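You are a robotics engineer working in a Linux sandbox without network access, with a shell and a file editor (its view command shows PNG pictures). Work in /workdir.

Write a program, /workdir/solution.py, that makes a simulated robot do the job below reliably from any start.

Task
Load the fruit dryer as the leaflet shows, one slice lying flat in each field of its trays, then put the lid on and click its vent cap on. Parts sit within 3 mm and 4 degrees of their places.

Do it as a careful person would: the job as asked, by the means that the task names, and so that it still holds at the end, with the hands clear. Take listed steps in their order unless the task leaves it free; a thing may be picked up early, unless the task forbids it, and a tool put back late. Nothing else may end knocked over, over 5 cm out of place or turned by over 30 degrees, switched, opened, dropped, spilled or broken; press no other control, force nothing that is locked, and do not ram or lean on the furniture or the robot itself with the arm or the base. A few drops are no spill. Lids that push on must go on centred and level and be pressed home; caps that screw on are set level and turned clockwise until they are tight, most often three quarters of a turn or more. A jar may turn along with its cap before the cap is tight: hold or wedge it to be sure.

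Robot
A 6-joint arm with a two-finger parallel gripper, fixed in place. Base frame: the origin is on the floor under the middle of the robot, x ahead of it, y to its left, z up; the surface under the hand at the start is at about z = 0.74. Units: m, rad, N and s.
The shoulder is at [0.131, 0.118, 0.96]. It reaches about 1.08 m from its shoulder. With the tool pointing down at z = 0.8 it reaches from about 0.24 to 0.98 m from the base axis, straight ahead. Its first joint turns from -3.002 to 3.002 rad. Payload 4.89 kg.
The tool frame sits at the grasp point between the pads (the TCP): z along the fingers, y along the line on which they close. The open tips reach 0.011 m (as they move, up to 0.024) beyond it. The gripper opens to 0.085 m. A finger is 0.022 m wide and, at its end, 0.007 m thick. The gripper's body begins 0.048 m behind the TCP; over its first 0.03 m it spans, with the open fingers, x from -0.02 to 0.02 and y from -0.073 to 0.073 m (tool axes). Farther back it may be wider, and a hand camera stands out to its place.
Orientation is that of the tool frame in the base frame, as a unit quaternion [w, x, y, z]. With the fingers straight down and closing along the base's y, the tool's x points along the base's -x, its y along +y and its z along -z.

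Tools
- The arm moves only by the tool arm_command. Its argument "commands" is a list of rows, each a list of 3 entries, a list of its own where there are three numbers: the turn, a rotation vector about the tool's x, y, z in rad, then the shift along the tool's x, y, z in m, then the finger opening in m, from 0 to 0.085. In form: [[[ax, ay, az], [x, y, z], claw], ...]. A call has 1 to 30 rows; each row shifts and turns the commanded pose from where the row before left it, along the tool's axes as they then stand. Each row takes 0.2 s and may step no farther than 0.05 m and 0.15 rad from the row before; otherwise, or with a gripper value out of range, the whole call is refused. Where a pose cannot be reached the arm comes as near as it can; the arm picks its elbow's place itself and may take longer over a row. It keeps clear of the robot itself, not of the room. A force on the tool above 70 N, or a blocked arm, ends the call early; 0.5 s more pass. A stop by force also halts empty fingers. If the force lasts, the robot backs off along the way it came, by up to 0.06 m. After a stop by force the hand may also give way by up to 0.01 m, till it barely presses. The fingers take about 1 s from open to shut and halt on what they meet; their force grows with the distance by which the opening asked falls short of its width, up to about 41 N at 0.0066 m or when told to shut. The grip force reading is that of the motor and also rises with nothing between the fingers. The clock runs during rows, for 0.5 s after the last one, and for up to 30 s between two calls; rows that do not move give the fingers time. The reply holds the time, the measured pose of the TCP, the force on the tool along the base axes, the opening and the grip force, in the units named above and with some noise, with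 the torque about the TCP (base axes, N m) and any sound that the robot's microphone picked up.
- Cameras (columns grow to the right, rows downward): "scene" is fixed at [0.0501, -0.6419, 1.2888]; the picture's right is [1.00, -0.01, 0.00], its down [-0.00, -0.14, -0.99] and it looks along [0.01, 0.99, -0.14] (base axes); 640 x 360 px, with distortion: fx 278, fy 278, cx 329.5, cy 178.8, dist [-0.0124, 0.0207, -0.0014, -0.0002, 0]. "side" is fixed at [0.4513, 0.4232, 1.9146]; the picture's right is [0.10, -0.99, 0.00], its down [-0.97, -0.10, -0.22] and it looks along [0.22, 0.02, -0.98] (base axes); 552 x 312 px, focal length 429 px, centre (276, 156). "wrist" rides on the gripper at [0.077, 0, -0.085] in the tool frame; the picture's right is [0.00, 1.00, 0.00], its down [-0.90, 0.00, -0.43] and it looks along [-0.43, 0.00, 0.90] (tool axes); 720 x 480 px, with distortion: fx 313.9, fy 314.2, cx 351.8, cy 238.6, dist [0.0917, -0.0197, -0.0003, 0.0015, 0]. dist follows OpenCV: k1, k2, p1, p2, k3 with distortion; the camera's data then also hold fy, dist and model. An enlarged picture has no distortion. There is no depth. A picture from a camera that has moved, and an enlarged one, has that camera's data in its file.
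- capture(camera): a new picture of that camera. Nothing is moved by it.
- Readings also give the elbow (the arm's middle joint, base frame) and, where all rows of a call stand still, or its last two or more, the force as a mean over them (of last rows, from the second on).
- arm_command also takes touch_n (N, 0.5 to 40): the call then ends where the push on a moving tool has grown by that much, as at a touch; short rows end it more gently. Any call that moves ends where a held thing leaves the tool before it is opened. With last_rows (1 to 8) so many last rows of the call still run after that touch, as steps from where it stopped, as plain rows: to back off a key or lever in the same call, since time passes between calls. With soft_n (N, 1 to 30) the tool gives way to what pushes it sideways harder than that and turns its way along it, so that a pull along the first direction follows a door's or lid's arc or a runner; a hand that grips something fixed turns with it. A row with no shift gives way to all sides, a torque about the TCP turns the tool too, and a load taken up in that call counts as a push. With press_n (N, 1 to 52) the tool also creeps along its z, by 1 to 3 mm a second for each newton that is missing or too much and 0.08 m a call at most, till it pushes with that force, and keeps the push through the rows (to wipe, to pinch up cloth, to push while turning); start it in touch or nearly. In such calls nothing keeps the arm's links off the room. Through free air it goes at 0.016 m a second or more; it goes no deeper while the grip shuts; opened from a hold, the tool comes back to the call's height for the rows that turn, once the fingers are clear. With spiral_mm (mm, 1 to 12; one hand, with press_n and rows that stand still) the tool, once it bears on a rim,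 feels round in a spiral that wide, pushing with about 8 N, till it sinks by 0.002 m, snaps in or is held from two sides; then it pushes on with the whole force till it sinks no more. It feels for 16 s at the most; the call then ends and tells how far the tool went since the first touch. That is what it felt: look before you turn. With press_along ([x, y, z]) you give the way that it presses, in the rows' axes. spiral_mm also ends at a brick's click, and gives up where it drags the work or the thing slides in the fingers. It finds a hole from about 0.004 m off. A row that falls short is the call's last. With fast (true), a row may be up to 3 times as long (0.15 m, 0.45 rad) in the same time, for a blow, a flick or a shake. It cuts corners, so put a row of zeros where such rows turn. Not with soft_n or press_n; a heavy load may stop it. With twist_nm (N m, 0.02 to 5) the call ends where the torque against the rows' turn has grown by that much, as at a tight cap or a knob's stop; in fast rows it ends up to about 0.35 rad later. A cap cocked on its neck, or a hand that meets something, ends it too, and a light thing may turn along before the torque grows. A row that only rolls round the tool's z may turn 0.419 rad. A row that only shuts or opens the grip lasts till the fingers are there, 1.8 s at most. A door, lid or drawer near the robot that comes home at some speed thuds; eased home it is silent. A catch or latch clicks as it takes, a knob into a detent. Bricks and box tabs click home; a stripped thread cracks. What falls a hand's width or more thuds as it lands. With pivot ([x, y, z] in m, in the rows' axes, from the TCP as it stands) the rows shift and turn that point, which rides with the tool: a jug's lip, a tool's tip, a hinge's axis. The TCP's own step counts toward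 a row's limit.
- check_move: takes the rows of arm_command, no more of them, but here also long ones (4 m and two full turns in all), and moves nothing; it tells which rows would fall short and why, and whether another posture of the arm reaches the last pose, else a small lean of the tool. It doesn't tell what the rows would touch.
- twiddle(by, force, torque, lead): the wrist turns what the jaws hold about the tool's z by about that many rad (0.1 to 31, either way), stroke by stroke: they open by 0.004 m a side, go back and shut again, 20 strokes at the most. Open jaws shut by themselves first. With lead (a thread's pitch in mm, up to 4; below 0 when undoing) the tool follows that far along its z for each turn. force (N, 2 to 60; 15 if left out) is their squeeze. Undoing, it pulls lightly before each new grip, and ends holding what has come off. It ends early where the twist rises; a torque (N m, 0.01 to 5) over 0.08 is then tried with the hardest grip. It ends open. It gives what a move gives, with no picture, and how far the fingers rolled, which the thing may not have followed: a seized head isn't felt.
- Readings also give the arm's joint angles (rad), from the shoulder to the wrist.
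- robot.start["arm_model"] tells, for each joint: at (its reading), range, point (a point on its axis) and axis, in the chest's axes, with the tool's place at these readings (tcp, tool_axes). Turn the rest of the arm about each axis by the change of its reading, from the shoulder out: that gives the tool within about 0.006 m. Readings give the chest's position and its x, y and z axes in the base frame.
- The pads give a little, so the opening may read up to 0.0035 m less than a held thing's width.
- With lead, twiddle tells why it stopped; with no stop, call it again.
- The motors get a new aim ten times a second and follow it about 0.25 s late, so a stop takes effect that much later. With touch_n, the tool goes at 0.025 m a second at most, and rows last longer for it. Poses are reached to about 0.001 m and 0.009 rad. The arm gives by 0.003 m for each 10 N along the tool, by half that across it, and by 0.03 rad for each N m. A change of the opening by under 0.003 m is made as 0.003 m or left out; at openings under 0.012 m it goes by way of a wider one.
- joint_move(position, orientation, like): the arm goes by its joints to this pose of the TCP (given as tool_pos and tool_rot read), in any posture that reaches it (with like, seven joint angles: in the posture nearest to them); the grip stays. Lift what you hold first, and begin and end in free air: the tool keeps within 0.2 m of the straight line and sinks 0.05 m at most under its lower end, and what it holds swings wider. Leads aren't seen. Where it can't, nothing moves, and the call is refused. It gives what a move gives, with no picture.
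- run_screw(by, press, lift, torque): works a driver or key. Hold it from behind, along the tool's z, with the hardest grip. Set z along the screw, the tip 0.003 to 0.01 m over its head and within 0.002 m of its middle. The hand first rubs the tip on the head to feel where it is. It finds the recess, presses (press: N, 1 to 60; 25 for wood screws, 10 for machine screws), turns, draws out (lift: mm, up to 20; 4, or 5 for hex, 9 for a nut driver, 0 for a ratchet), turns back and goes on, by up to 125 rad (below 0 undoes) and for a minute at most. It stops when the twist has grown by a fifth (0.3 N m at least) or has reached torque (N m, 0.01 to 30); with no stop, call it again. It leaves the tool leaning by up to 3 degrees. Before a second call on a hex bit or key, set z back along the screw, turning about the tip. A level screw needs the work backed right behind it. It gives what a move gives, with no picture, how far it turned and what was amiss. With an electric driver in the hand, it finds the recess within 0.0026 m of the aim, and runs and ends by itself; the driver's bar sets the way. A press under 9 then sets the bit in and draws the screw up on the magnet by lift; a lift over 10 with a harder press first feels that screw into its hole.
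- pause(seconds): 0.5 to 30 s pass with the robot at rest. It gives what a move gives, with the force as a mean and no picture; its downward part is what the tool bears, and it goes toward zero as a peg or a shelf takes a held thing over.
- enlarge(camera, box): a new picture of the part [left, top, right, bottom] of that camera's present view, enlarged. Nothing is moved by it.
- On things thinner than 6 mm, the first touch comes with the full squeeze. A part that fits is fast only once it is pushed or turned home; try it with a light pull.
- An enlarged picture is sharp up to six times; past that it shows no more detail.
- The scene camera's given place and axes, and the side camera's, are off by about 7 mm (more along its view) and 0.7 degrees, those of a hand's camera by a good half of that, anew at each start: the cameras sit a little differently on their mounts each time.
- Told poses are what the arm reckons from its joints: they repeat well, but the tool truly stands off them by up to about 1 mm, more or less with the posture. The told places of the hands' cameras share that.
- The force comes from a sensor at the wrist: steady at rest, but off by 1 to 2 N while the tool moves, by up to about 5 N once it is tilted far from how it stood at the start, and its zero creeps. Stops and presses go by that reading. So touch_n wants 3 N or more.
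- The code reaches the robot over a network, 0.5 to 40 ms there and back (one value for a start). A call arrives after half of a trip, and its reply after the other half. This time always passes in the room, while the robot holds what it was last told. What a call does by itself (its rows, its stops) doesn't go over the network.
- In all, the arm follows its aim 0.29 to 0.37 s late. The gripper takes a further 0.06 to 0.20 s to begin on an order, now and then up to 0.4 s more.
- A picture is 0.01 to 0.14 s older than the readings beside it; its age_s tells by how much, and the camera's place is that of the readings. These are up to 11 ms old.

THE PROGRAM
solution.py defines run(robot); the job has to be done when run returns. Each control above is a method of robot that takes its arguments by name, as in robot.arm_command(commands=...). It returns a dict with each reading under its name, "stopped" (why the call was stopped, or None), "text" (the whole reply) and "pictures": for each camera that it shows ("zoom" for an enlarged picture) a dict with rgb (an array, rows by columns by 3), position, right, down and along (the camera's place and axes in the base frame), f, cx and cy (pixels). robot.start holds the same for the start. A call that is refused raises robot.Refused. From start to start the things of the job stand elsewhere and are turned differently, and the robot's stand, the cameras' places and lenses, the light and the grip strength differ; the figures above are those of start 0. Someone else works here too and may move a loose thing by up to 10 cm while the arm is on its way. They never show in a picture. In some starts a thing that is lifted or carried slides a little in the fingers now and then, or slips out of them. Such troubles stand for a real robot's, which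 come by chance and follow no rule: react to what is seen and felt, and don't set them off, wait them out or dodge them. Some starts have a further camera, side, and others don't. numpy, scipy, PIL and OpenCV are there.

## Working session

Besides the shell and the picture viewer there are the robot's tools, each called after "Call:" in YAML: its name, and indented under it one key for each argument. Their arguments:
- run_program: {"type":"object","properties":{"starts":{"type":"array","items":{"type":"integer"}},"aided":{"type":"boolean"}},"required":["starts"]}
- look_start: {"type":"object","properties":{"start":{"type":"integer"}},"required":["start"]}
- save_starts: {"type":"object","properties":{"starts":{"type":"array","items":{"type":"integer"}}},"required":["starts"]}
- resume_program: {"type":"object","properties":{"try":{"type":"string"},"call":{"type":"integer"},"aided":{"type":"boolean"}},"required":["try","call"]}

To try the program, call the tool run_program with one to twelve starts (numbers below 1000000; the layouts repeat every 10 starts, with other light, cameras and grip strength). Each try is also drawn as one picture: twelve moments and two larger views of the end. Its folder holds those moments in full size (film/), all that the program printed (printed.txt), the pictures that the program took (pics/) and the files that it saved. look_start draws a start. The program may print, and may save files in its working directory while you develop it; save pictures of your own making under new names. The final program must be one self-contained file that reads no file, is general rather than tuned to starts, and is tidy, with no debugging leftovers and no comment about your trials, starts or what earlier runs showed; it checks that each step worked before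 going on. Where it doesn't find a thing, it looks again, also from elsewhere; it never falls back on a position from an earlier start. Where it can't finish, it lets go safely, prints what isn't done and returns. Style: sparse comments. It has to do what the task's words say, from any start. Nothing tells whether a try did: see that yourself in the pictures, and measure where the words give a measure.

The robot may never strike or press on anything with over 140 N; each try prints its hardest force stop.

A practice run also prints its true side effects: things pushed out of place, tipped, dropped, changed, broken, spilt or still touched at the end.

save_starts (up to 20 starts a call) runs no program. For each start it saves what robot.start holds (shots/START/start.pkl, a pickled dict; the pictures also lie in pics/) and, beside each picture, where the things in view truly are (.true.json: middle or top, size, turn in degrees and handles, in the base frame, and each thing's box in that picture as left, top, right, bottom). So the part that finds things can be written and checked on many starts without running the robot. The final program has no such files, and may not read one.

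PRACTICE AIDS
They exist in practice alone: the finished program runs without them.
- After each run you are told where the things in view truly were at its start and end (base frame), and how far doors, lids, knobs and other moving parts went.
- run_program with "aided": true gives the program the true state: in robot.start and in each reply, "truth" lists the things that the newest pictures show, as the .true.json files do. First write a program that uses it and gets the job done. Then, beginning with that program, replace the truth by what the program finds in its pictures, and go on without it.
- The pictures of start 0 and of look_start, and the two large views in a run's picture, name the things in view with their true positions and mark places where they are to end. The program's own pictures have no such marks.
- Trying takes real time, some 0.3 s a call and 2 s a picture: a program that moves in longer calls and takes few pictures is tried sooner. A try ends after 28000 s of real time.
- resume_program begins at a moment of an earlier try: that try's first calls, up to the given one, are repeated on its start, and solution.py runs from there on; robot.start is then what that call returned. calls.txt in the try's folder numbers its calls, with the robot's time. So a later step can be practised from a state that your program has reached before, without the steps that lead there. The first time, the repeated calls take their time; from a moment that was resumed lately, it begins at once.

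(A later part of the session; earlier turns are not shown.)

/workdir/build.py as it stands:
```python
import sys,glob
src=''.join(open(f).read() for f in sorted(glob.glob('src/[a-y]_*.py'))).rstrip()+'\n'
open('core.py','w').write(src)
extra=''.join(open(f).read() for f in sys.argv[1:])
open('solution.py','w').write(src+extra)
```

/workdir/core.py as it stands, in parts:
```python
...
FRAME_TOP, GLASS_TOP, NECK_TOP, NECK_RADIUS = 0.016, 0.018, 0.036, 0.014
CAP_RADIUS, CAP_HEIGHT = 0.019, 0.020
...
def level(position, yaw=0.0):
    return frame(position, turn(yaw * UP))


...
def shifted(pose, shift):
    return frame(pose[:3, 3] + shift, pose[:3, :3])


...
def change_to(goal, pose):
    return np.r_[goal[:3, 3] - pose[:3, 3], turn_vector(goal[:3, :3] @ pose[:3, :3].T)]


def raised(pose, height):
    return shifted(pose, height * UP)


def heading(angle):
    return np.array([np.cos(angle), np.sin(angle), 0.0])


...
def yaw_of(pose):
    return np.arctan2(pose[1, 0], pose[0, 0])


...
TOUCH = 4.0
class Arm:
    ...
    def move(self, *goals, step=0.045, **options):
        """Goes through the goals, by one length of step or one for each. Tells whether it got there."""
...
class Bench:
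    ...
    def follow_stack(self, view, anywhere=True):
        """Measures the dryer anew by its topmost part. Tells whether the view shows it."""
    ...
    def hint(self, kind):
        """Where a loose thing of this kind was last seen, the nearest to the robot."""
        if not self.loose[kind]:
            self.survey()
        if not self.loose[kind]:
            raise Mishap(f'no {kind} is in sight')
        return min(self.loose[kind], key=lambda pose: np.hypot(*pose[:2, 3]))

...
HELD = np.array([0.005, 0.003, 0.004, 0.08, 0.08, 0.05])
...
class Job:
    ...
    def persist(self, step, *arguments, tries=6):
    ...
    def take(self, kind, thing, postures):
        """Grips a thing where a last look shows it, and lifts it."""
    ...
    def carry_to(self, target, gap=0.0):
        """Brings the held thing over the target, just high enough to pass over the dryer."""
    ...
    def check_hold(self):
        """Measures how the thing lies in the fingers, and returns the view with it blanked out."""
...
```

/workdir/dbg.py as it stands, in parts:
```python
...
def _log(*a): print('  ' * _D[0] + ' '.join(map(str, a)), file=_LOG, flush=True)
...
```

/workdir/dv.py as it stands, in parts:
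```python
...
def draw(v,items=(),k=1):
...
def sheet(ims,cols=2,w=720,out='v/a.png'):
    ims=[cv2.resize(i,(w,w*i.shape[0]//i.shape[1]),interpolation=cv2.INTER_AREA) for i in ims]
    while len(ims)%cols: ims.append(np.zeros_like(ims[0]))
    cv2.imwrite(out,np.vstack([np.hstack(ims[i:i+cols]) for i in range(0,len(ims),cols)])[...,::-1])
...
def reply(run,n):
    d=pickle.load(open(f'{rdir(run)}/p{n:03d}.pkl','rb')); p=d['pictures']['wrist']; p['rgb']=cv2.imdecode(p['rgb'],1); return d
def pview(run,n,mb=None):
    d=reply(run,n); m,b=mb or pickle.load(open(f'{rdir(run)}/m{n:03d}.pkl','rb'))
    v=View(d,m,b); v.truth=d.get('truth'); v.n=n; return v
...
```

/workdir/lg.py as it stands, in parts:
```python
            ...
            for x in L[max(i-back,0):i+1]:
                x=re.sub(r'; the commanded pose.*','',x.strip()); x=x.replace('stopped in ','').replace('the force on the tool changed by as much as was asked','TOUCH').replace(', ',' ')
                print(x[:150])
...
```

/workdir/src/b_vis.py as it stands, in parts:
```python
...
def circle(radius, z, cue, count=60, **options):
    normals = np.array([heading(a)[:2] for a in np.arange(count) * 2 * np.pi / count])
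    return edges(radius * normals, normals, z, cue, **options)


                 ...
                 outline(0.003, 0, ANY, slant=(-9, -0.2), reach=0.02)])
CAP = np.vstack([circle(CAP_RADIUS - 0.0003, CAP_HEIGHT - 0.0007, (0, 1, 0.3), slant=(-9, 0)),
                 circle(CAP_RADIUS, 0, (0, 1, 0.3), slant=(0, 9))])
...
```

Call:
run_program:
  starts: [1,2,5,9]
  aided: true

```text
start 1: the program ran to its end; ended at 215 s after 112 calls; force stops 0; side effects: none; picture: runs/016_start1/film.png
truly, at the start (base frame, m): fruit dryer base middle [0.768, 0.44, 0.771], turned -89.0 degrees; drying tray middle [0.554, 0.72, 0.756], turned -89.0 degrees; pineapple ring middle [0.762, 0.258, 0.757], turned -89.0 degrees; pineapple ring middle [0.68, 0.172, 0.757], turned -22.0 degrees; pineapple ring middle [0.515, 0.083, 0.757], turned 45.0 degrees; pineapple ring middle [0.766, 0.09, 0.757], turned 112.0 degrees; pineapple ring middle [0.594, 0.254, 0.757], turned 179.0 degrees; pineapple ring middle [0.512, 0.167, 0.757], turned -114.0 degrees; drying tray middle [0.775, 0.705, 0.756], turned -99.0 degrees; orange slice middle [0.683, 0.088, 0.757], turned -89.0 degrees; orange slice middle [0.51, 0.251, 0.757], turned -22.0 degrees; orange slice middle [0.764, 0.174, 0.757], turned 45.0 degrees; kiwi slice middle [0.678, 0.256, 0.757], turned 112.0 degrees; kiwi slice middle [0.599, 0.086, 0.757], turned 179.0 degrees; kiwi slice middle [0.596, 0.17, 0.757], turned -114.0 degrees; dryer lid middle [0.568, 0.44, 0.758], turned -90.0 degrees
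truly, at the end (base frame, m): fruit dryer base middle [0.768, 0.44, 0.771], turned -89.0 degrees; drying tray middle [0.773, 0.439, 0.814], turned -88.0 degrees; pineapple ring middle [0.762, 0.258, 0.757], turned -89.0 degrees; pineapple ring middle [0.68, 0.172, 0.757], turned -22.0 degrees; pineapple ring middle [0.515, 0.083, 0.757], turned 45.0 degrees; pineapple ring middle [0.766, 0.09, 0.757], turned 112.0 degrees; pineapple ring middle [0.594, 0.254, 0.757], turned 179.0 degrees; pineapple ring middle [0.512, 0.167, 0.757], turned -114.0 degrees; drying tray middle [0.773, 0.44, 0.842], turned -88.0 degrees; orange slice middle [0.683, 0.088, 0.757], turned -89.0 degrees; orange slice middle [0.51, 0.251, 0.757], turned -22.0 degrees; orange slice middle [0.764, 0.174, 0.757], turned 45.0 degrees; kiwi slice middle [0.678, 0.256, 0.757], turned 112.0 degrees; kiwi slice middle [0.599, 0.086, 0.757], turned 179.0 degrees; kiwi slice middle [0.596, 0.17, 0.757], turned -114.0 degrees; dryer lid middle [0.772, 0.44, 0.872], turned -88.0 degrees
trying again: the fingers met something above the tray
trying again: the tray is not where it was
calls {'pic': 36, 'call': 112} real 253 cpu 33

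start 2: the program ran to its end; ended at 310 s after 147 calls; force stops 0; side effects: none; picture: runs/016_start2/film.png
truly, at the start (base frame, m): fruit dryer base middle [0.765, 0.456, 0.771], turned -89.0 degrees; drying tray middle [0.565, 0.708, 0.756], turned -95.0 degrees; pineapple ring middle [0.797, 0.253, 0.757], turned -87.0 degrees; pineapple ring middle [0.718, 0.164, 0.757], turned -20.0 degrees; pineapple ring middle [0.556, 0.07, 0.757], turned 47.0 degrees; pineapple ring middle [0.807, 0.085, 0.757], turned 114.0 degrees; pineapple ring middle [0.629, 0.243, 0.757], turned -179.0 degrees; pineapple ring middle [0.551, 0.154, 0.757], turned -112.0 degrees; drying tray middle [0.782, 0.718, 0.756], turned -87.0 degrees; orange slice middle [0.723, 0.08, 0.757], turned -87.0 degrees; orange slice middle [0.546, 0.238, 0.757], turned -20.0 degrees; orange slice middle [0.802, 0.169, 0.757], turned 47.0 degrees; kiwi slice middle [0.713, 0.248, 0.757], turned 114.0 degrees; kiwi slice middle [0.639, 0.075, 0.757], turned -179.0 degrees; kiwi slice middle [0.634, 0.159, 0.757], turned -112.0 degrees; dryer lid middle [0.568, 0.44, 0.758], turned -90.0 degrees
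truly, at the end (base frame, m): fruit dryer base middle [0.765, 0.456, 0.771], turned -89.0 degrees; drying tray middle [0.77, 0.457, 0.814], turned -89.0 degrees; pineapple ring middle [0.797, 0.253, 0.757], turned -87.0 degrees; pineapple ring middle [0.718, 0.164, 0.757], turned -20.0 degrees; pineapple ring middle [0.556, 0.07, 0.757], turned 47.0 degrees; pineapple ring middle [0.807, 0.085, 0.757], turned 114.0 degrees; pineapple ring middle [0.629, 0.243, 0.757], turned -179.0 degrees; pineapple ring middle [0.551, 0.154, 0.757], turned -112.0 degrees; drying tray middle [0.77, 0.457, 0.842], turned -89.0 degrees; orange slice middle [0.723, 0.08, 0.757], turned -87.0 degrees; orange slice middle [0.546, 0.238, 0.757], turned -20.0 degrees; orange slice middle [0.802, 0.169, 0.757], turned 47.0 degrees; kiwi slice middle [0.713, 0.248, 0.757], turned 114.0 degrees; kiwi slice middle [0.639, 0.075, 0.757], turned -179.0 degrees; kiwi slice middle [0.634, 0.159, 0.757], turned -112.0 degrees; dryer lid middle [0.77, 0.457, 0.872], turned -89.0 degrees
trying again: the cap caught on the neck
trying again: the cap caught on the neck
trying again: the cap caught on the neck
calls {'pic': 40, 'call': 147} real 355 cpu 28

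start 5: the program ran to its end; ended at 181 s after 96 calls; force stops 0; side effects: none; picture: runs/016_start5/film.png
truly, at the start (base frame, m): fruit dryer base middle [0.769, 0.424, 0.771], turned -89.0 degrees; drying tray middle [0.571, 0.698, 0.756], turned -91.0 degrees; pineapple ring middle [0.791, 0.241, 0.757], turned -90.0 degrees; pineapple ring middle [0.707, 0.157, 0.757], turned -23.0 degrees; pineapple ring middle [0.539, 0.073, 0.757], turned 44.0 degrees; pineapple ring middle [0.791, 0.073, 0.757], turned 111.0 degrees; pineapple ring middle [0.623, 0.241, 0.757], turned 178.0 degrees; pineapple ring middle [0.539, 0.157, 0.757], turned -115.0 degrees; drying tray middle [0.77, 0.707, 0.756], turned -92.0 degrees; orange slice middle [0.707, 0.073, 0.757], turned -90.0 degrees; orange slice middle [0.539, 0.241, 0.757], turned -23.0 degrees; orange slice middle [0.791, 0.157, 0.757], turned 44.0 degrees; kiwi slice middle [0.707, 0.241, 0.757], turned 111.0 degrees; kiwi slice middle [0.623, 0.073, 0.757], turned 178.0 degrees; kiwi slice middle [0.623, 0.157, 0.757], turned -115.0 degrees; dryer lid middle [0.575, 0.436, 0.758], turned -86.0 degrees
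truly, at the end (base frame, m): fruit dryer base middle [0.769, 0.424, 0.771], turned -89.0 degrees; drying tray middle [0.774, 0.424, 0.814], turned -89.0 degrees; pineapple ring middle [0.791, 0.241, 0.757], turned -90.0 degrees; pineapple ring middle [0.707, 0.157, 0.757], turned -23.0 degrees; pineapple ring middle [0.539, 0.073, 0.757], turned 44.0 degrees; pineapple ring middle [0.791, 0.073, 0.757], turned 111.0 degrees; pineapple ring middle [0.623, 0.241, 0.757], turned 178.0 degrees; pineapple ring middle [0.539, 0.157, 0.757], turned -115.0 degrees; drying tray middle [0.773, 0.424, 0.842], turned -89.0 degrees; orange slice middle [0.707, 0.073, 0.757], turned -90.0 degrees; orange slice middle [0.539, 0.241, 0.757], turned -23.0 degrees; orange slice middle [0.791, 0.157, 0.757], turned 44.0 degrees; kiwi slice middle [0.707, 0.241, 0.757], turned 111.0 degrees; kiwi slice middle [0.623, 0.073, 0.757], turned 178.0 degrees; kiwi slice middle [0.623, 0.157, 0.757], turned -115.0 degrees; dryer lid middle [0.773, 0.425, 0.872], turned -89.0 degrees
calls {'pic': 31, 'call': 96} real 221 cpu 28

start 9: the program ran to its end; ended at 380 s after 177 calls; force stops 0; side effects: none; picture: runs/016_start9/film.png
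truly, at the start (base frame, m): fruit dryer base middle [0.763, 0.455, 0.771], turned -90.0 degrees; drying tray middle [0.555, 0.718, 0.756], turned -92.0 degrees; pineapple ring middle [0.777, 0.241, 0.757], turned -93.0 degrees; pineapple ring middle [0.689, 0.161, 0.757], turned -26.0 degrees; pineapple ring middle [0.517, 0.086, 0.757], turned 41.0 degrees; pineapple ring middle [0.768, 0.073, 0.757], turned 108.0 degrees; pineapple ring middle [0.609, 0.249, 0.757], turned 175.0 degrees; pineapple ring middle [0.521, 0.17, 0.757], turned -118.0 degrees; drying tray middle [0.767, 0.71, 0.756], turned -90.0 degrees; orange slice middle [0.684, 0.077, 0.757], turned -93.0 degrees; orange slice middle [0.525, 0.254, 0.757], turned -26.0 degrees; orange slice middle [0.773, 0.157, 0.757], turned 41.0 degrees; kiwi slice middle [0.693, 0.245, 0.757], turned 108.0 degrees; kiwi slice middle [0.6, 0.081, 0.757], turned 175.0 degrees; kiwi slice middle [0.605, 0.165, 0.757], turned -118.0 degrees; dryer lid middle [0.565, 0.439, 0.758], turned -97.0 degrees
truly, at the end (base frame, m): fruit dryer base middle [0.763, 0.455, 0.771], turned -90.0 degrees; drying tray middle [0.768, 0.455, 0.814], turned -90.0 degrees; pineapple ring middle [0.777, 0.241, 0.757], turned -93.0 degrees; pineapple ring middle [0.689, 0.161, 0.757], turned -26.0 degrees; pineapple ring middle [0.517, 0.086, 0.757], turned 41.0 degrees; pineapple ring middle [0.768, 0.073, 0.757], turned 108.0 degrees; pineapple ring middle [0.609, 0.249, 0.757], turned 175.0 degrees; pineapple ring middle [0.521, 0.17, 0.757], turned -118.0 degrees; drying tray middle [0.768, 0.456, 0.842], turned -90.0 degrees; orange slice middle [0.684, 0.077, 0.757], turned -93.0 degrees; orange slice middle [0.525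, 0.254, 0.757], turned -26.0 degrees; orange slice middle [0.773, 0.157, 0.757], turned 41.0 degrees; kiwi slice middle [0.693, 0.245, 0.757], turned 108.0 degrees; kiwi slice middle [0.6, 0.081, 0.757], turned 175.0 degrees; kiwi slice middle [0.605, 0.165, 0.757], turned -118.0 degrees; dryer lid middle [0.767, 0.456, 0.872], turned -90.0 degrees
trying again: the cap caught on the neck
trying again: the cap caught on the neck
trying again: the cap caught on the neck
trying again: the cap caught on the neck
trying again: the cap caught on the neck
trying again: the cap caught on the neck
Traceback (most recent call last):
  File "solution.py", line 1203, in run
    try: _run(_Spy(robot))
         ~~~~^^^^^^^^^^^^^
  File "solution.py", line 1210, in _run
    job.persist(step, *a)
    ~~~~~~~~~~~^^^^^^^^^^
  File "solution.py", line 859, in persist
    raise Unfinished('it went wrong too often')
<run_path>.Unfinished: it went wrong too often

calls {'pic': 44, 'call': 177} real 419 cpu 29
```

```bash
cd /workdir && for s in 5 2; do echo == $s; grep -n -A400 '> put_cap' runs/016_start$s/log.txt | grep -v -e choose_grasp -e hint -e PIC | sed 's/; the commanded pose.*//; s/the force on the tool changed by as much as was asked/TOUCH/' | cut -c1-190 | sed 's/^[0-9]*[-:] *//' | head -48; done
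```

```text
== 5
> put_cap 
> view_stack 
#76 t137.5 n2 [0.794, 0.4269, 1.0374] F [-0.4, 0.5, -0.2] w 0.0848 0.1
> follow_stack  V27
fit V27 956 [0.7729 0.4251 0.8530 y-88.8 t0.0] -> [0.7729 0.4250 0.8529 y-88.8 t0.0] sup 0.92 sp 0.13
< follow_stack = True
< view_stack = V27
> take  cap [0.6223 0.8757 0.7390 y-0.0 t0.0] ((0.9530 0.0000) (1.1030 0.0000) (0.8030 0.0000) (1.2530 0.0000) (0.6530 0.0000) (0.9530 0.0500) (1.1030 0.0500) (0.8030 0.0500) (1.2530 0
#78 t142.9 n23 [0.6198, 0.8672, 0.8128] F [0.4, -1.7, 2.0] w 0.056 0.0
fit V28 120 [0.6223 0.8757 0.7390 y-0.0 t0.0] -> [0.6220 0.8744 0.7427 y-0.0 t0.0] sup 1.00 sp 0.18
#80 t146.2 n13 [0.6194, 0.8662, 0.7669] F [1.5, -0.6, 1.3] w 0.056 0.0
< lower  [0.6177 0.8660 0.7684 y63.2 t145.6] 0.0000 = -0.0015
#81 t147.4 n1 [0.6194, 0.8662, 0.767] F [1.3, -0.6, 1.2] w 0.038 24.1
> carry_to  [0.7729 0.4250 0.8710 y-142.6 t0.0]
#82 t151.6 n17 [0.767, 0.4201, 0.9216] F [0.9, -0.8, 1.6] w 0.038 23.4
> check_hold 
fit V29 120 [0.7739 0.4252 0.8973 y-142.7 t0.1] -> [0.7732 0.4253 0.8956 y-142.7 t0.9] sup 1.00 sp 1.20
< check_hold = V29
> follow_stack  V29
fit V29 956 [0.7729 0.4250 0.8530 y-88.8 t0.0] -> [0.7734 0.4254 0.8533 y-88.9 t0.1] sup 0.95 sp 0.12
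< follow_stack = True
#84 t152.6 n1 [0.7678, 0.4201, 0.9182] F [0.2, -1.3, 1.7] w 0.038 23.4
#85 t157.4 n21 [0.7672, 0.4202, 0.9013] F [-0.1, -1.0, 2.5] w 0.038 23.7 stopped in row 21: TOUCH
#86 t158.6 n1 [0.7672, 0.4202, 0.9013] F [-0.1, -1.0, 1.9] w 0.056 0.0
#87 t160.3 n5 [0.7669, 0.4201, 0.9406] F [1.0, -1.0, 1.4] w 0.056 0.0
> press_cap 
> view_stack 
#88 t165.1 n21 [0.7953, 0.4258, 1.0373] F [-0.5, 0.8, 0.4] w 0.0852 0.0
> follow_stack  V30
fit V30 956 [0.7734 0.4254 0.8530 y-88.9 t0.0] -> [0.7726 0.4251 0.8532 y-88.9 t0.1] sup 0.93 sp 0.13
< follow_stack = True
< view_stack = V30
#90 t166.7 n4 [0.7726, 0.425, 0.9448] F [-0.4, 0.4, 0.0] w 0.012 0.0
#91 t169.6 n15 [0.7724, 0.4249, 0.9191] F [-0.7, 0.3, 0.7] w 0.012 0.0 stopped in row 12: TOUCH
< lower  [0.7726 0.4251 0.9145 y-178.9 t180.0] 0.0030 = 0.0046
#92 t176.2 n30 [0.7728, 0.4248, 0.9174] F [-3.8, -0.8, 22.5] w 0.0123 0.9 heard: snap
#93 t177.6 n4 [0.7728, 0.4249, 0.9174] F [-4.1, -1.0, 26.3] w 0.0123 0.6
#94 t178.9 n3 [0.773, 0.4249, 0.929] F [-0.6, 0.5, -0.1] w 0.012 0.0
> view_stack 
#95 t180.7 n6 [0.7934, 0.4255, 1.0375] F [0.2, 0.7, -0.3] w 0.0848 0.0
> follow_stack  V31
fit V31 956 [0.7726 0.4251 0.8530 y-88.9 t0.0] -> [0.7732 0.4252 0.8527 y-88.9 t0.0] sup 0.92 sp 0.13
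< follow_stack = True
< view_stack = V31
== 2
> put_cap 
> view_stack 
#76 t139.6 n2 [0.7838, 0.4563, 1.0392] F [-0.5, -0.1, 0.6] w 0.0853 0.2
> follow_stack  V27
fit V27 956 [0.7699 0.4561 0.8543 y-88.9 t0.0] -> [0.7699 0.4561 0.8536 y-88.9 t0.0] sup 0.84 sp 0.13
< follow_stack = True
< view_stack = V27
> take  cap [0.6041 0.8879 0.7402 y0.0 t0.0] ((0.9734 0.0000) (1.1234 0.0000) (0.8234 0.0000) (1.2734 0.0000) (0.6734 0.0000) (0.9734 0.0500) (1.1234 0.0500) (0.8234 0.0500) (1.2734 0.
#78 t144.9 n23 [0.5998, 0.8795, 0.8165] F [-0.3, 0.6, 0.9] w 0.0559 0.0
fit V28 120 [0.6041 0.8879 0.7402 y0.0 t0.0] -> [0.6035 0.8868 0.7433 y0.0 t0.0] sup 1.00 sp 0.18
#80 t148.4 n14 [0.5996, 0.8785, 0.7703] F [-0.7, 0.7, 0.7] w 0.0559 0.0
< lower  [0.5995 0.8783 0.7690 y64.4 t145.6] 0.0000 = 0.0013
#81 t149.9 n1 [0.5995, 0.8785, 0.7703] F [-0.1, 0.4, 0.9] w 0.0377 30.4
> carry_to  [0.7699 0.4561 0.8723 y-140.8 t0.0]
#82 t153.9 n17 [0.7639, 0.4505, 0.9263] F [-0.6, 0.8, 1.4] w 0.0377 31.2
> check_hold 
fit V29 120 [0.7710 0.4564 0.8993 y-140.6 t0.1] -> [0.7715 0.4549 0.8973 y-140.6 t2.6] sup 1.00 sp 0.94
< check_hold = V29
> follow_stack  V29
fit V29 956 [0.7699 0.4561 0.8543 y-88.9 t0.0] -> [0.7701 0.4559 0.8539 y-88.9 t0.0] sup 0.93 sp 0.13
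< follow_stack = True
#84 t154.8 n1 [0.7627, 0.4503, 0.923] F [0.1, 0.7, 1.3] w 0.0377 30.2
#85 t156.9 n21 [0.7624, 0.4497, 0.9189] F [-0.2, 0.7, 0.5] w 0.0377 30.5 stopped in row 8: TOUCH
! put_cap Mishap('the cap caught on the neck')
> let_go 
> carry_to  [0.6035 0.8868 0.7433 y-115.6 t0.0]
#86 t160.5 n14 [0.5973, 0.8755, 0.9278] F [0.0, 1.0, 0.3] w 0.0377 30.6
> set_down  [0.6035 0.8868 0.7433 y-115.6 t0.0] 0.0200
#87 t167.2 n30 [0.601, 0.879, 0.7854] F [0.2, 0.8, 1.0] w 0.0377 31.1
#88 t170.3 n24 [0.6008, 0.8788, 0.7712] F [-0.2, 0.7, 1.3] w 0.0377 30.2 stopped in row 13: TOUCH
< lower  [0.5991 0.8784 0.7721 y62.7 t143.9] 0.0200 = -0.0009
#89 t171.5 n1 [0.6008, 0.8788, 0.7711] F [0.4, 0.7, 0.3] w 0.0525 0.0
#90 t173.0 n4 [0.6008, 0.8792, 0.8062] F [0.0, 0.7, 0.1] w 0.0528 0.2
#91 t175.0 n7 [0.5979, 0.8753, 0.9417] F [-0.2, 0.2, 0.1] w 0.0528 0.1
#92 t176.2 n1 [0.5979, 0.8753, 0.9418] F [-0.1, 0.6, 0.0] w 0.0853 0.1
> put_cap 
> view_stack 
#93 t181.3 n22 [0.7853, 0.4567, 1.0397] F [0.1, -0.1, 1.0] w 0.0853 0.0
> follow_stack  V30
fit V30 956 [0.7701 0.4559 0.8543 y-88.9 t0.0] -> [0.7700 0.4566 0.8538 y-88.9 t0.1] sup 0.87 sp 0.13
< follow_stack = True
< view_stack = V30
> take  cap [0.6035 0.8868 0.7433 y-115.6 t0.0] ((0.9732 0.0000) (1.1232 0.0000) (0.8232 0.0000) (1.2732 0.0000) (0.6732 0.0000) (0.9732 0.0500) (1.1232 0.0500) (0.8232 0.0500) (1.2732
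#95 t186.6 n23 [0.599, 0.8785, 0.8185] F [-0.1, 0.4, 0.7] w 0.0564 0.1
fit V31 120 [0.6035 0.8868 0.7433 y-115.6 t0.0] -> [0.6049 0.8870 0.7436 y-115.6 t0.0] sup 1.00 sp 0.18
#97 t190.1 n14 [0.5999, 0.8786, 0.7695] F [-0.2, 0.1, 0.6] w 0.0564 0.2
< lower  [0.6008 0.8785 0.7693 y64.4 t145.6] 0.0000 = 0.0002
#98 t192.2 n1 [0.5999, 0.8786, 0.7694] F [-0.2, 0.0, 0.8] w 0.0377 30.0
```

View /workdir/runs/016_start5/film.png

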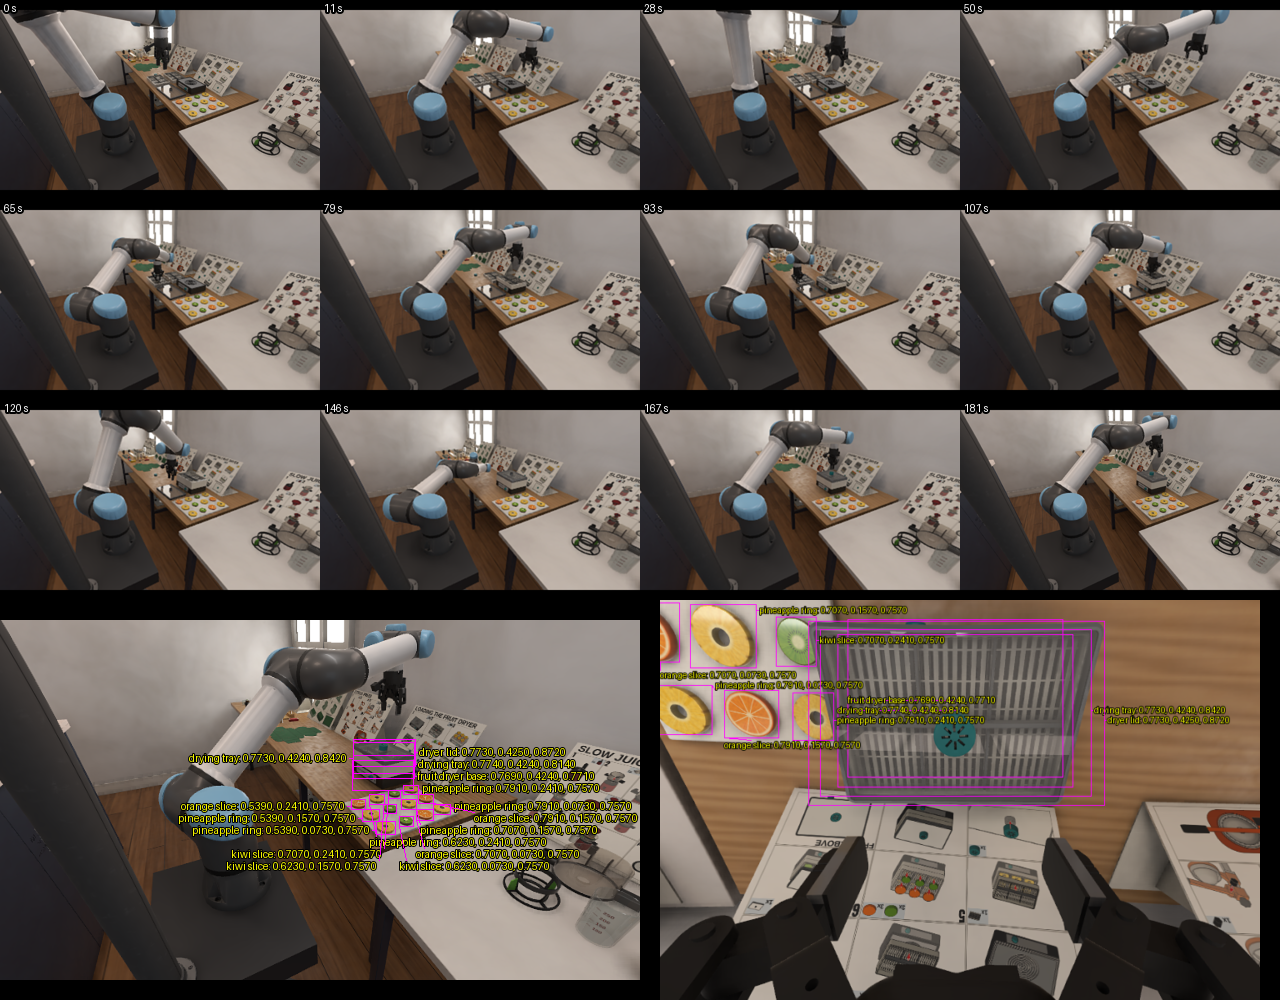

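```bash
cd /workdir && grep -h -E 'fit V[0-9]+ 120 .* sup (1.00|0.9)' runs/016_start9/log.txt | sed 's/^ *//' | cut -c1-140 | awk '!s[$2]++'; grep -h TOUCH runs/016_start9/log.txt | head -0; grep -E 'n21 .*stopped' runs/016_start9/log.txt | cut -c1-110
cat > t17.py <<'E'
from dv import *
ims=[]
for run,n in (('16/9',28),('16/9',29),('16/5',29),('16/2',29)):
    v=pview(run,n); im=draw(v,k=2); ims.append(im[300:800,400:1050])
sheet(ims,w=650)
E
python t17.py
```

```text
fit V9 120 [0.7701 0.1588 0.7505 y0.0 t0.0] -> [0.7721 0.1567 0.7509 y0.0 t0.1] sup 1.00 sp 0.98
fit V10 120 [0.6815 0.0779 0.7505 y0.0 t0.0] -> [0.6850 0.0770 0.7482 y0.0 t0.1] sup 1.00 sp 0.93
fit V11 120 [0.5876 0.8851 0.7405 y0.0 t0.0] -> [0.5934 0.8983 0.7404 y-0.0 t0.0] sup 1.00 sp 0.48
fit V12 120 [0.5949 0.9052 0.7405 y0.0 t0.0] -> [0.5928 0.8992 0.7405 y-0.0 t0.0] sup 0.97 sp 0.29
fit V28 120 [0.5928 0.8992 0.7405 y-0.0 t0.0] -> [0.5922 0.8993 0.7438 y0.0 t0.0] sup 1.00 sp 0.18
fit V29 120 [0.7673 0.4560 0.9002 y-140.6 t0.4] -> [0.7670 0.4555 0.8984 y-140.6 t3.9] sup 1.00 sp 0.71
fit V31 120 [0.5922 0.8993 0.7438 y-114.8 t0.0] -> [0.5911 0.9004 0.7439 y-114.8 t0.0] sup 1.00 sp 0.18
fit V32 120 [0.7669 0.4571 0.9003 y-140.6 t0.3] -> [0.7668 0.4570 0.8985 y-140.6 t2.9] sup 1.00 sp 0.85
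fit V34 120 [0.5911 0.9004 0.7439 y-114.8 t0.0] -> [0.5926 0.9011 0.7436 y-114.8 t0.0] sup 1.00 sp 0.18
fit V35 120 [0.7679 0.4571 0.8999 y-140.5 t0.4] -> [0.7669 0.4564 0.8986 y-140.6 t2.1] sup 1.00 sp 0.81
fit V37 120 [0.5926 0.9011 0.7436 y-114.7 t0.0] -> [0.5926 0.9021 0.7437 y-114.7 t0.0] sup 1.00 sp 0.18
fit V38 120 [0.7672 0.4571 0.9000 y-140.6 t0.1] -> [0.7668 0.4566 0.8984 y-140.6 t3.8] sup 1.00 sp 0.72
fit V40 120 [0.5926 0.9021 0.7437 y-114.7 t0.0] -> [0.5920 0.9040 0.7439 y-114.7 t0.0] sup 1.00 sp 0.18
fit V41 120 [0.7678 0.4568 0.9004 y-140.7 t0.3] -> [0.7674 0.4563 0.8985 y-140.7 t3.8] sup 1.00 sp 0.73
fit V43 120 [0.5920 0.9040 0.7439 y-114.7 t0.0] -> [0.5922 0.9049 0.7435 y-114.7 t0.0] sup 1.00 sp 0.18
fit V44 120 [0.7671 0.4568 0.8998 y-140.7 t0.3] -> [0.7667 0.4565 0.8973 y-140.7 t3.4] sup 1.00 sp 0.81
```

View /workdir/v/a.png

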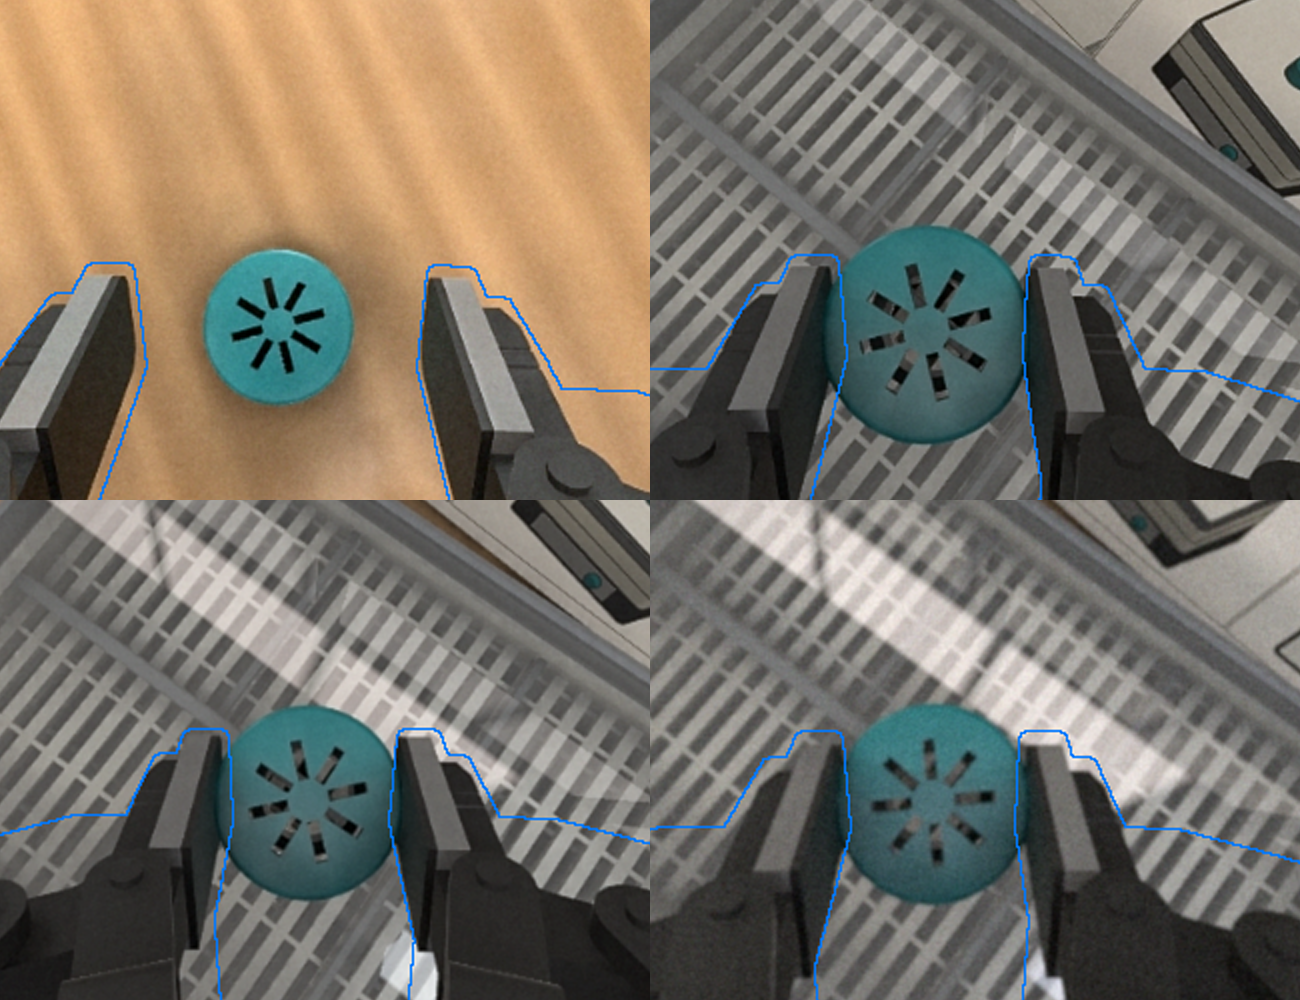

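```bash
cd /workdir && python - <<'E'
import re
s=open('src/b_vis.py').read()
s=s.replace("circle(CAP_RADIUS - 0.0003, CAP_HEIGHT - 0.0007, (0, 1, 0.3), slant=(-9, 0))","circle(CAP_RADIUS, CAP_HEIGHT, (0, 1, 0.3), slant=(-9, 0))")
open('src/b_vis.py','w').write(s)
E
cat > x_cap.py <<'E'

def _run(robot):
    job = Job(robot); arm, bench = job.arm, job.bench
    for step, *a in [(job.bench.find_base,), (job.bench.survey,), (job.stack_up, 'lid')]:
        job.persist(step, *a)
    cap = bench.hint('cap')
    bearing = np.arctan2(cap[1, 3], cap[0, 3])
    postures = [(bearing + aside + np.pi * (lean > 0.3), -lean if lean > 0.3 else lean)
                for lean in np.arange(0, 0.9, 0.05) for aside in (0, 0.15, -0.15, 0.3, -0.3)]
    job.take('cap', cap, postures)
    turned = np.arctan2(bench.base[1, 3], bench.base[0, 3]) - bearing
    def neck(): return level(raised(bench.top, GLASS_TOP)[:3, 3], yaw_of(job.origin) + turned)
    job.carry_to(neck())
    HELD[3:5] = 0.002
    bench.follow_stack(job.check_hold(), anywhere=False)
    pose = neck() @ np.linalg.inv(job.hold)
    H = NECK_TOP - GLASS_TOP
    for d in [(0, 0)] + [r * heading(a)[:2] for r in (0.8, 1.6, 2.4) for a in np.arange(4) * np.pi / 2]:
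        p = shifted(pose, np.r_[d, 0] / 1e3)
        arm.move(raised(p, H + 0.004), step=0.01)
        arm.move(raised(p, 0.001), step=0.001, touch_n=TOUCH)
        c = change_to(arm.pose, pose)
        _log('RES', np.round(d, 1), (c[:3] * 1e3).round(1), np.degrees(c[3:]).round(1), arm.reply['ft_force'])
        arm.move(raised(arm.aim, 0.025 - c[2]), step=0.005)
    bench.follow_stack(job.check_hold(), anywhere=False)
    for d in [(2.5, 0), (0, -2.5), (-2, 2)]:
        p = shifted(pose, np.r_[d, 0] / 1e3)
        arm.move(raised(p, H + 0.004), step=0.01)
        arm.move(raised(p, 0.001), step=0.001, touch_n=TOUCH)
        c0 = change_to(arm.pose, pose)
        arm.reply = robot.arm_command(commands=[[[0, 0, 0], [0, 0, 0], 0.0]] * 3, press_n=8, spiral_mm=4, press_along=(-arm.pose[2, :3]).tolist())
        arm.aim = arm.pose
        c = change_to(arm.pose, pose)
        _log('RES SP', d, (c0[:3] * 1e3).round(1), (c[:3] * 1e3).round(1), np.degrees(c[3:]).round(1), arm.reply['ft_force'], arm.reply['stopped'], [l for l in arm.reply['text'].split('\n') if not l.startswith(_KNOWN)])
        arm.move(raised(arm.aim, 0.025 - c[2]), step=0.005)
        bench.follow_stack(job.check_hold(), anywhere=False)
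E
python build.py dbg.py x_cap.py
```

```text
(no output)
```

Call:
run_program:
  starts: [2,9]
  aided: true

```text
start 2: the program ran to its end; ended at 199 s after 101 calls; force stops 0; side effects: dryer vent is still touched; picture: runs/017_start2/film.png
truly, at the start (base frame, m): fruit dryer base middle [0.765, 0.456, 0.771], turned -89.0 degrees; drying tray middle [0.565, 0.708, 0.756], turned -95.0 degrees; pineapple ring middle [0.797, 0.253, 0.757], turned -87.0 degrees; pineapple ring middle [0.718, 0.164, 0.757], turned -20.0 degrees; pineapple ring middle [0.556, 0.07, 0.757], turned 47.0 degrees; pineapple ring middle [0.807, 0.085, 0.757], turned 114.0 degrees; pineapple ring middle [0.629, 0.243, 0.757], turned -179.0 degrees; pineapple ring middle [0.551, 0.154, 0.757], turned -112.0 degrees; drying tray middle [0.782, 0.718, 0.756], turned -87.0 degrees; orange slice middle [0.723, 0.08, 0.757], turned -87.0 degrees; orange slice middle [0.546, 0.238, 0.757], turned -20.0 degrees; orange slice middle [0.802, 0.169, 0.757], turned 47.0 degrees; kiwi slice middle [0.713, 0.248, 0.757], turned 114.0 degrees; kiwi slice middle [0.639, 0.075, 0.757], turned -179.0 degrees; kiwi slice middle [0.634, 0.159, 0.757], turned -112.0 degrees; dryer lid middle [0.568, 0.44, 0.758], turned -90.0 degrees
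truly, at the end (base frame, m): fruit dryer base middle [0.765, 0.456, 0.771], turned -89.0 degrees; drying tray middle [0.565, 0.708, 0.756], turned -95.0 degrees; pineapple ring middle [0.797, 0.253, 0.757], turned -87.0 degrees; pineapple ring middle [0.718, 0.164, 0.757], turned -20.0 degrees; pineapple ring middle [0.556, 0.07, 0.757], turned 47.0 degrees; pineapple ring middle [0.807, 0.085, 0.757], turned 114.0 degrees; pineapple ring middle [0.629, 0.243, 0.757], turned -179.0 degrees; pineapple ring middle [0.551, 0.154, 0.757], turned -112.0 degrees; drying tray middle [0.782, 0.718, 0.756], turned -87.0 degrees; orange slice middle [0.723, 0.08, 0.757], turned -87.0 degrees; orange slice middle [0.546, 0.238, 0.757], turned -20.0 degrees; orange slice middle [0.802, 0.169, 0.757], turned 47.0 degrees; kiwi slice middle [0.713, 0.248, 0.757], turned 114.0 degrees; kiwi slice middle [0.639, 0.075, 0.757], turned -179.0 degrees; kiwi slice middle [0.634, 0.159, 0.757], turned -112.0 degrees; dryer lid middle [0.771, 0.456, 0.842], turned -89.0 degrees
calls {'pic': 23, 'call': 101} real 312 cpu 25

start 9: the program ran to its end; ended at 305 s after 152 calls; force stops 0; side effects: dryer vent is still touched; picture: runs/017_start9/film.png
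truly, at the start (base frame, m): fruit dryer base middle [0.763, 0.455, 0.771], turned -90.0 degrees; drying tray middle [0.555, 0.718, 0.756], turned -92.0 degrees; pineapple ring middle [0.777, 0.241, 0.757], turned -93.0 degrees; pineapple ring middle [0.689, 0.161, 0.757], turned -26.0 degrees; pineapple ring middle [0.517, 0.086, 0.757], turned 41.0 degrees; pineapple ring middle [0.768, 0.073, 0.757], turned 108.0 degrees; pineapple ring middle [0.609, 0.249, 0.757], turned 175.0 degrees; pineapple ring middle [0.521, 0.17, 0.757], turned -118.0 degrees; drying tray middle [0.767, 0.71, 0.756], turned -90.0 degrees; orange slice middle [0.684, 0.077, 0.757], turned -93.0 degrees; orange slice middle [0.525, 0.254, 0.757], turned -26.0 degrees; orange slice middle [0.773, 0.157, 0.757], turned 41.0 degrees; kiwi slice middle [0.693, 0.245, 0.757], turned 108.0 degrees; kiwi slice middle [0.6, 0.081, 0.757], turned 175.0 degrees; kiwi slice middle [0.605, 0.165, 0.757], turned -118.0 degrees; dryer lid middle [0.565, 0.439, 0.758], turned -97.0 degrees
truly, at the end (base frame, m): fruit dryer base middle [0.763, 0.455, 0.771], turned -90.0 degrees; drying tray middle [0.555, 0.718, 0.756], turned -92.0 degrees; pineapple ring middle [0.777, 0.241, 0.757], turned -93.0 degrees; pineapple ring middle [0.689, 0.161, 0.757], turned -26.0 degrees; pineapple ring middle [0.517, 0.086, 0.757], turned 41.0 degrees; pineapple ring middle [0.768, 0.073, 0.757], turned 108.0 degrees; pineapple ring middle [0.609, 0.249, 0.757], turned 175.0 degrees; pineapple ring middle [0.521, 0.17, 0.757], turned -118.0 degrees; drying tray middle [0.767, 0.71, 0.756], turned -90.0 degrees; orange slice middle [0.684, 0.077, 0.757], turned -93.0 degrees; orange slice middle [0.525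, 0.254, 0.757], turned -26.0 degrees; orange slice middle [0.773, 0.157, 0.757], turned 41.0 degrees; kiwi slice middle [0.693, 0.245, 0.757], turned 108.0 degrees; kiwi slice middle [0.6, 0.081, 0.757], turned 175.0 degrees; kiwi slice middle [0.605, 0.165, 0.757], turned -118.0 degrees; dryer lid middle [0.767, 0.455, 0.816], turned -90.0 degrees
trying again: the lid does not lie in the fingers as it should
trying again: the lid does not lie in the fingers as it should
trying again: a move was cut short: stopped in row 4: the held thing left the tool; the commanded pose is now the measured one
calls {'pic': 36, 'call': 152} real 474 cpu 47
```

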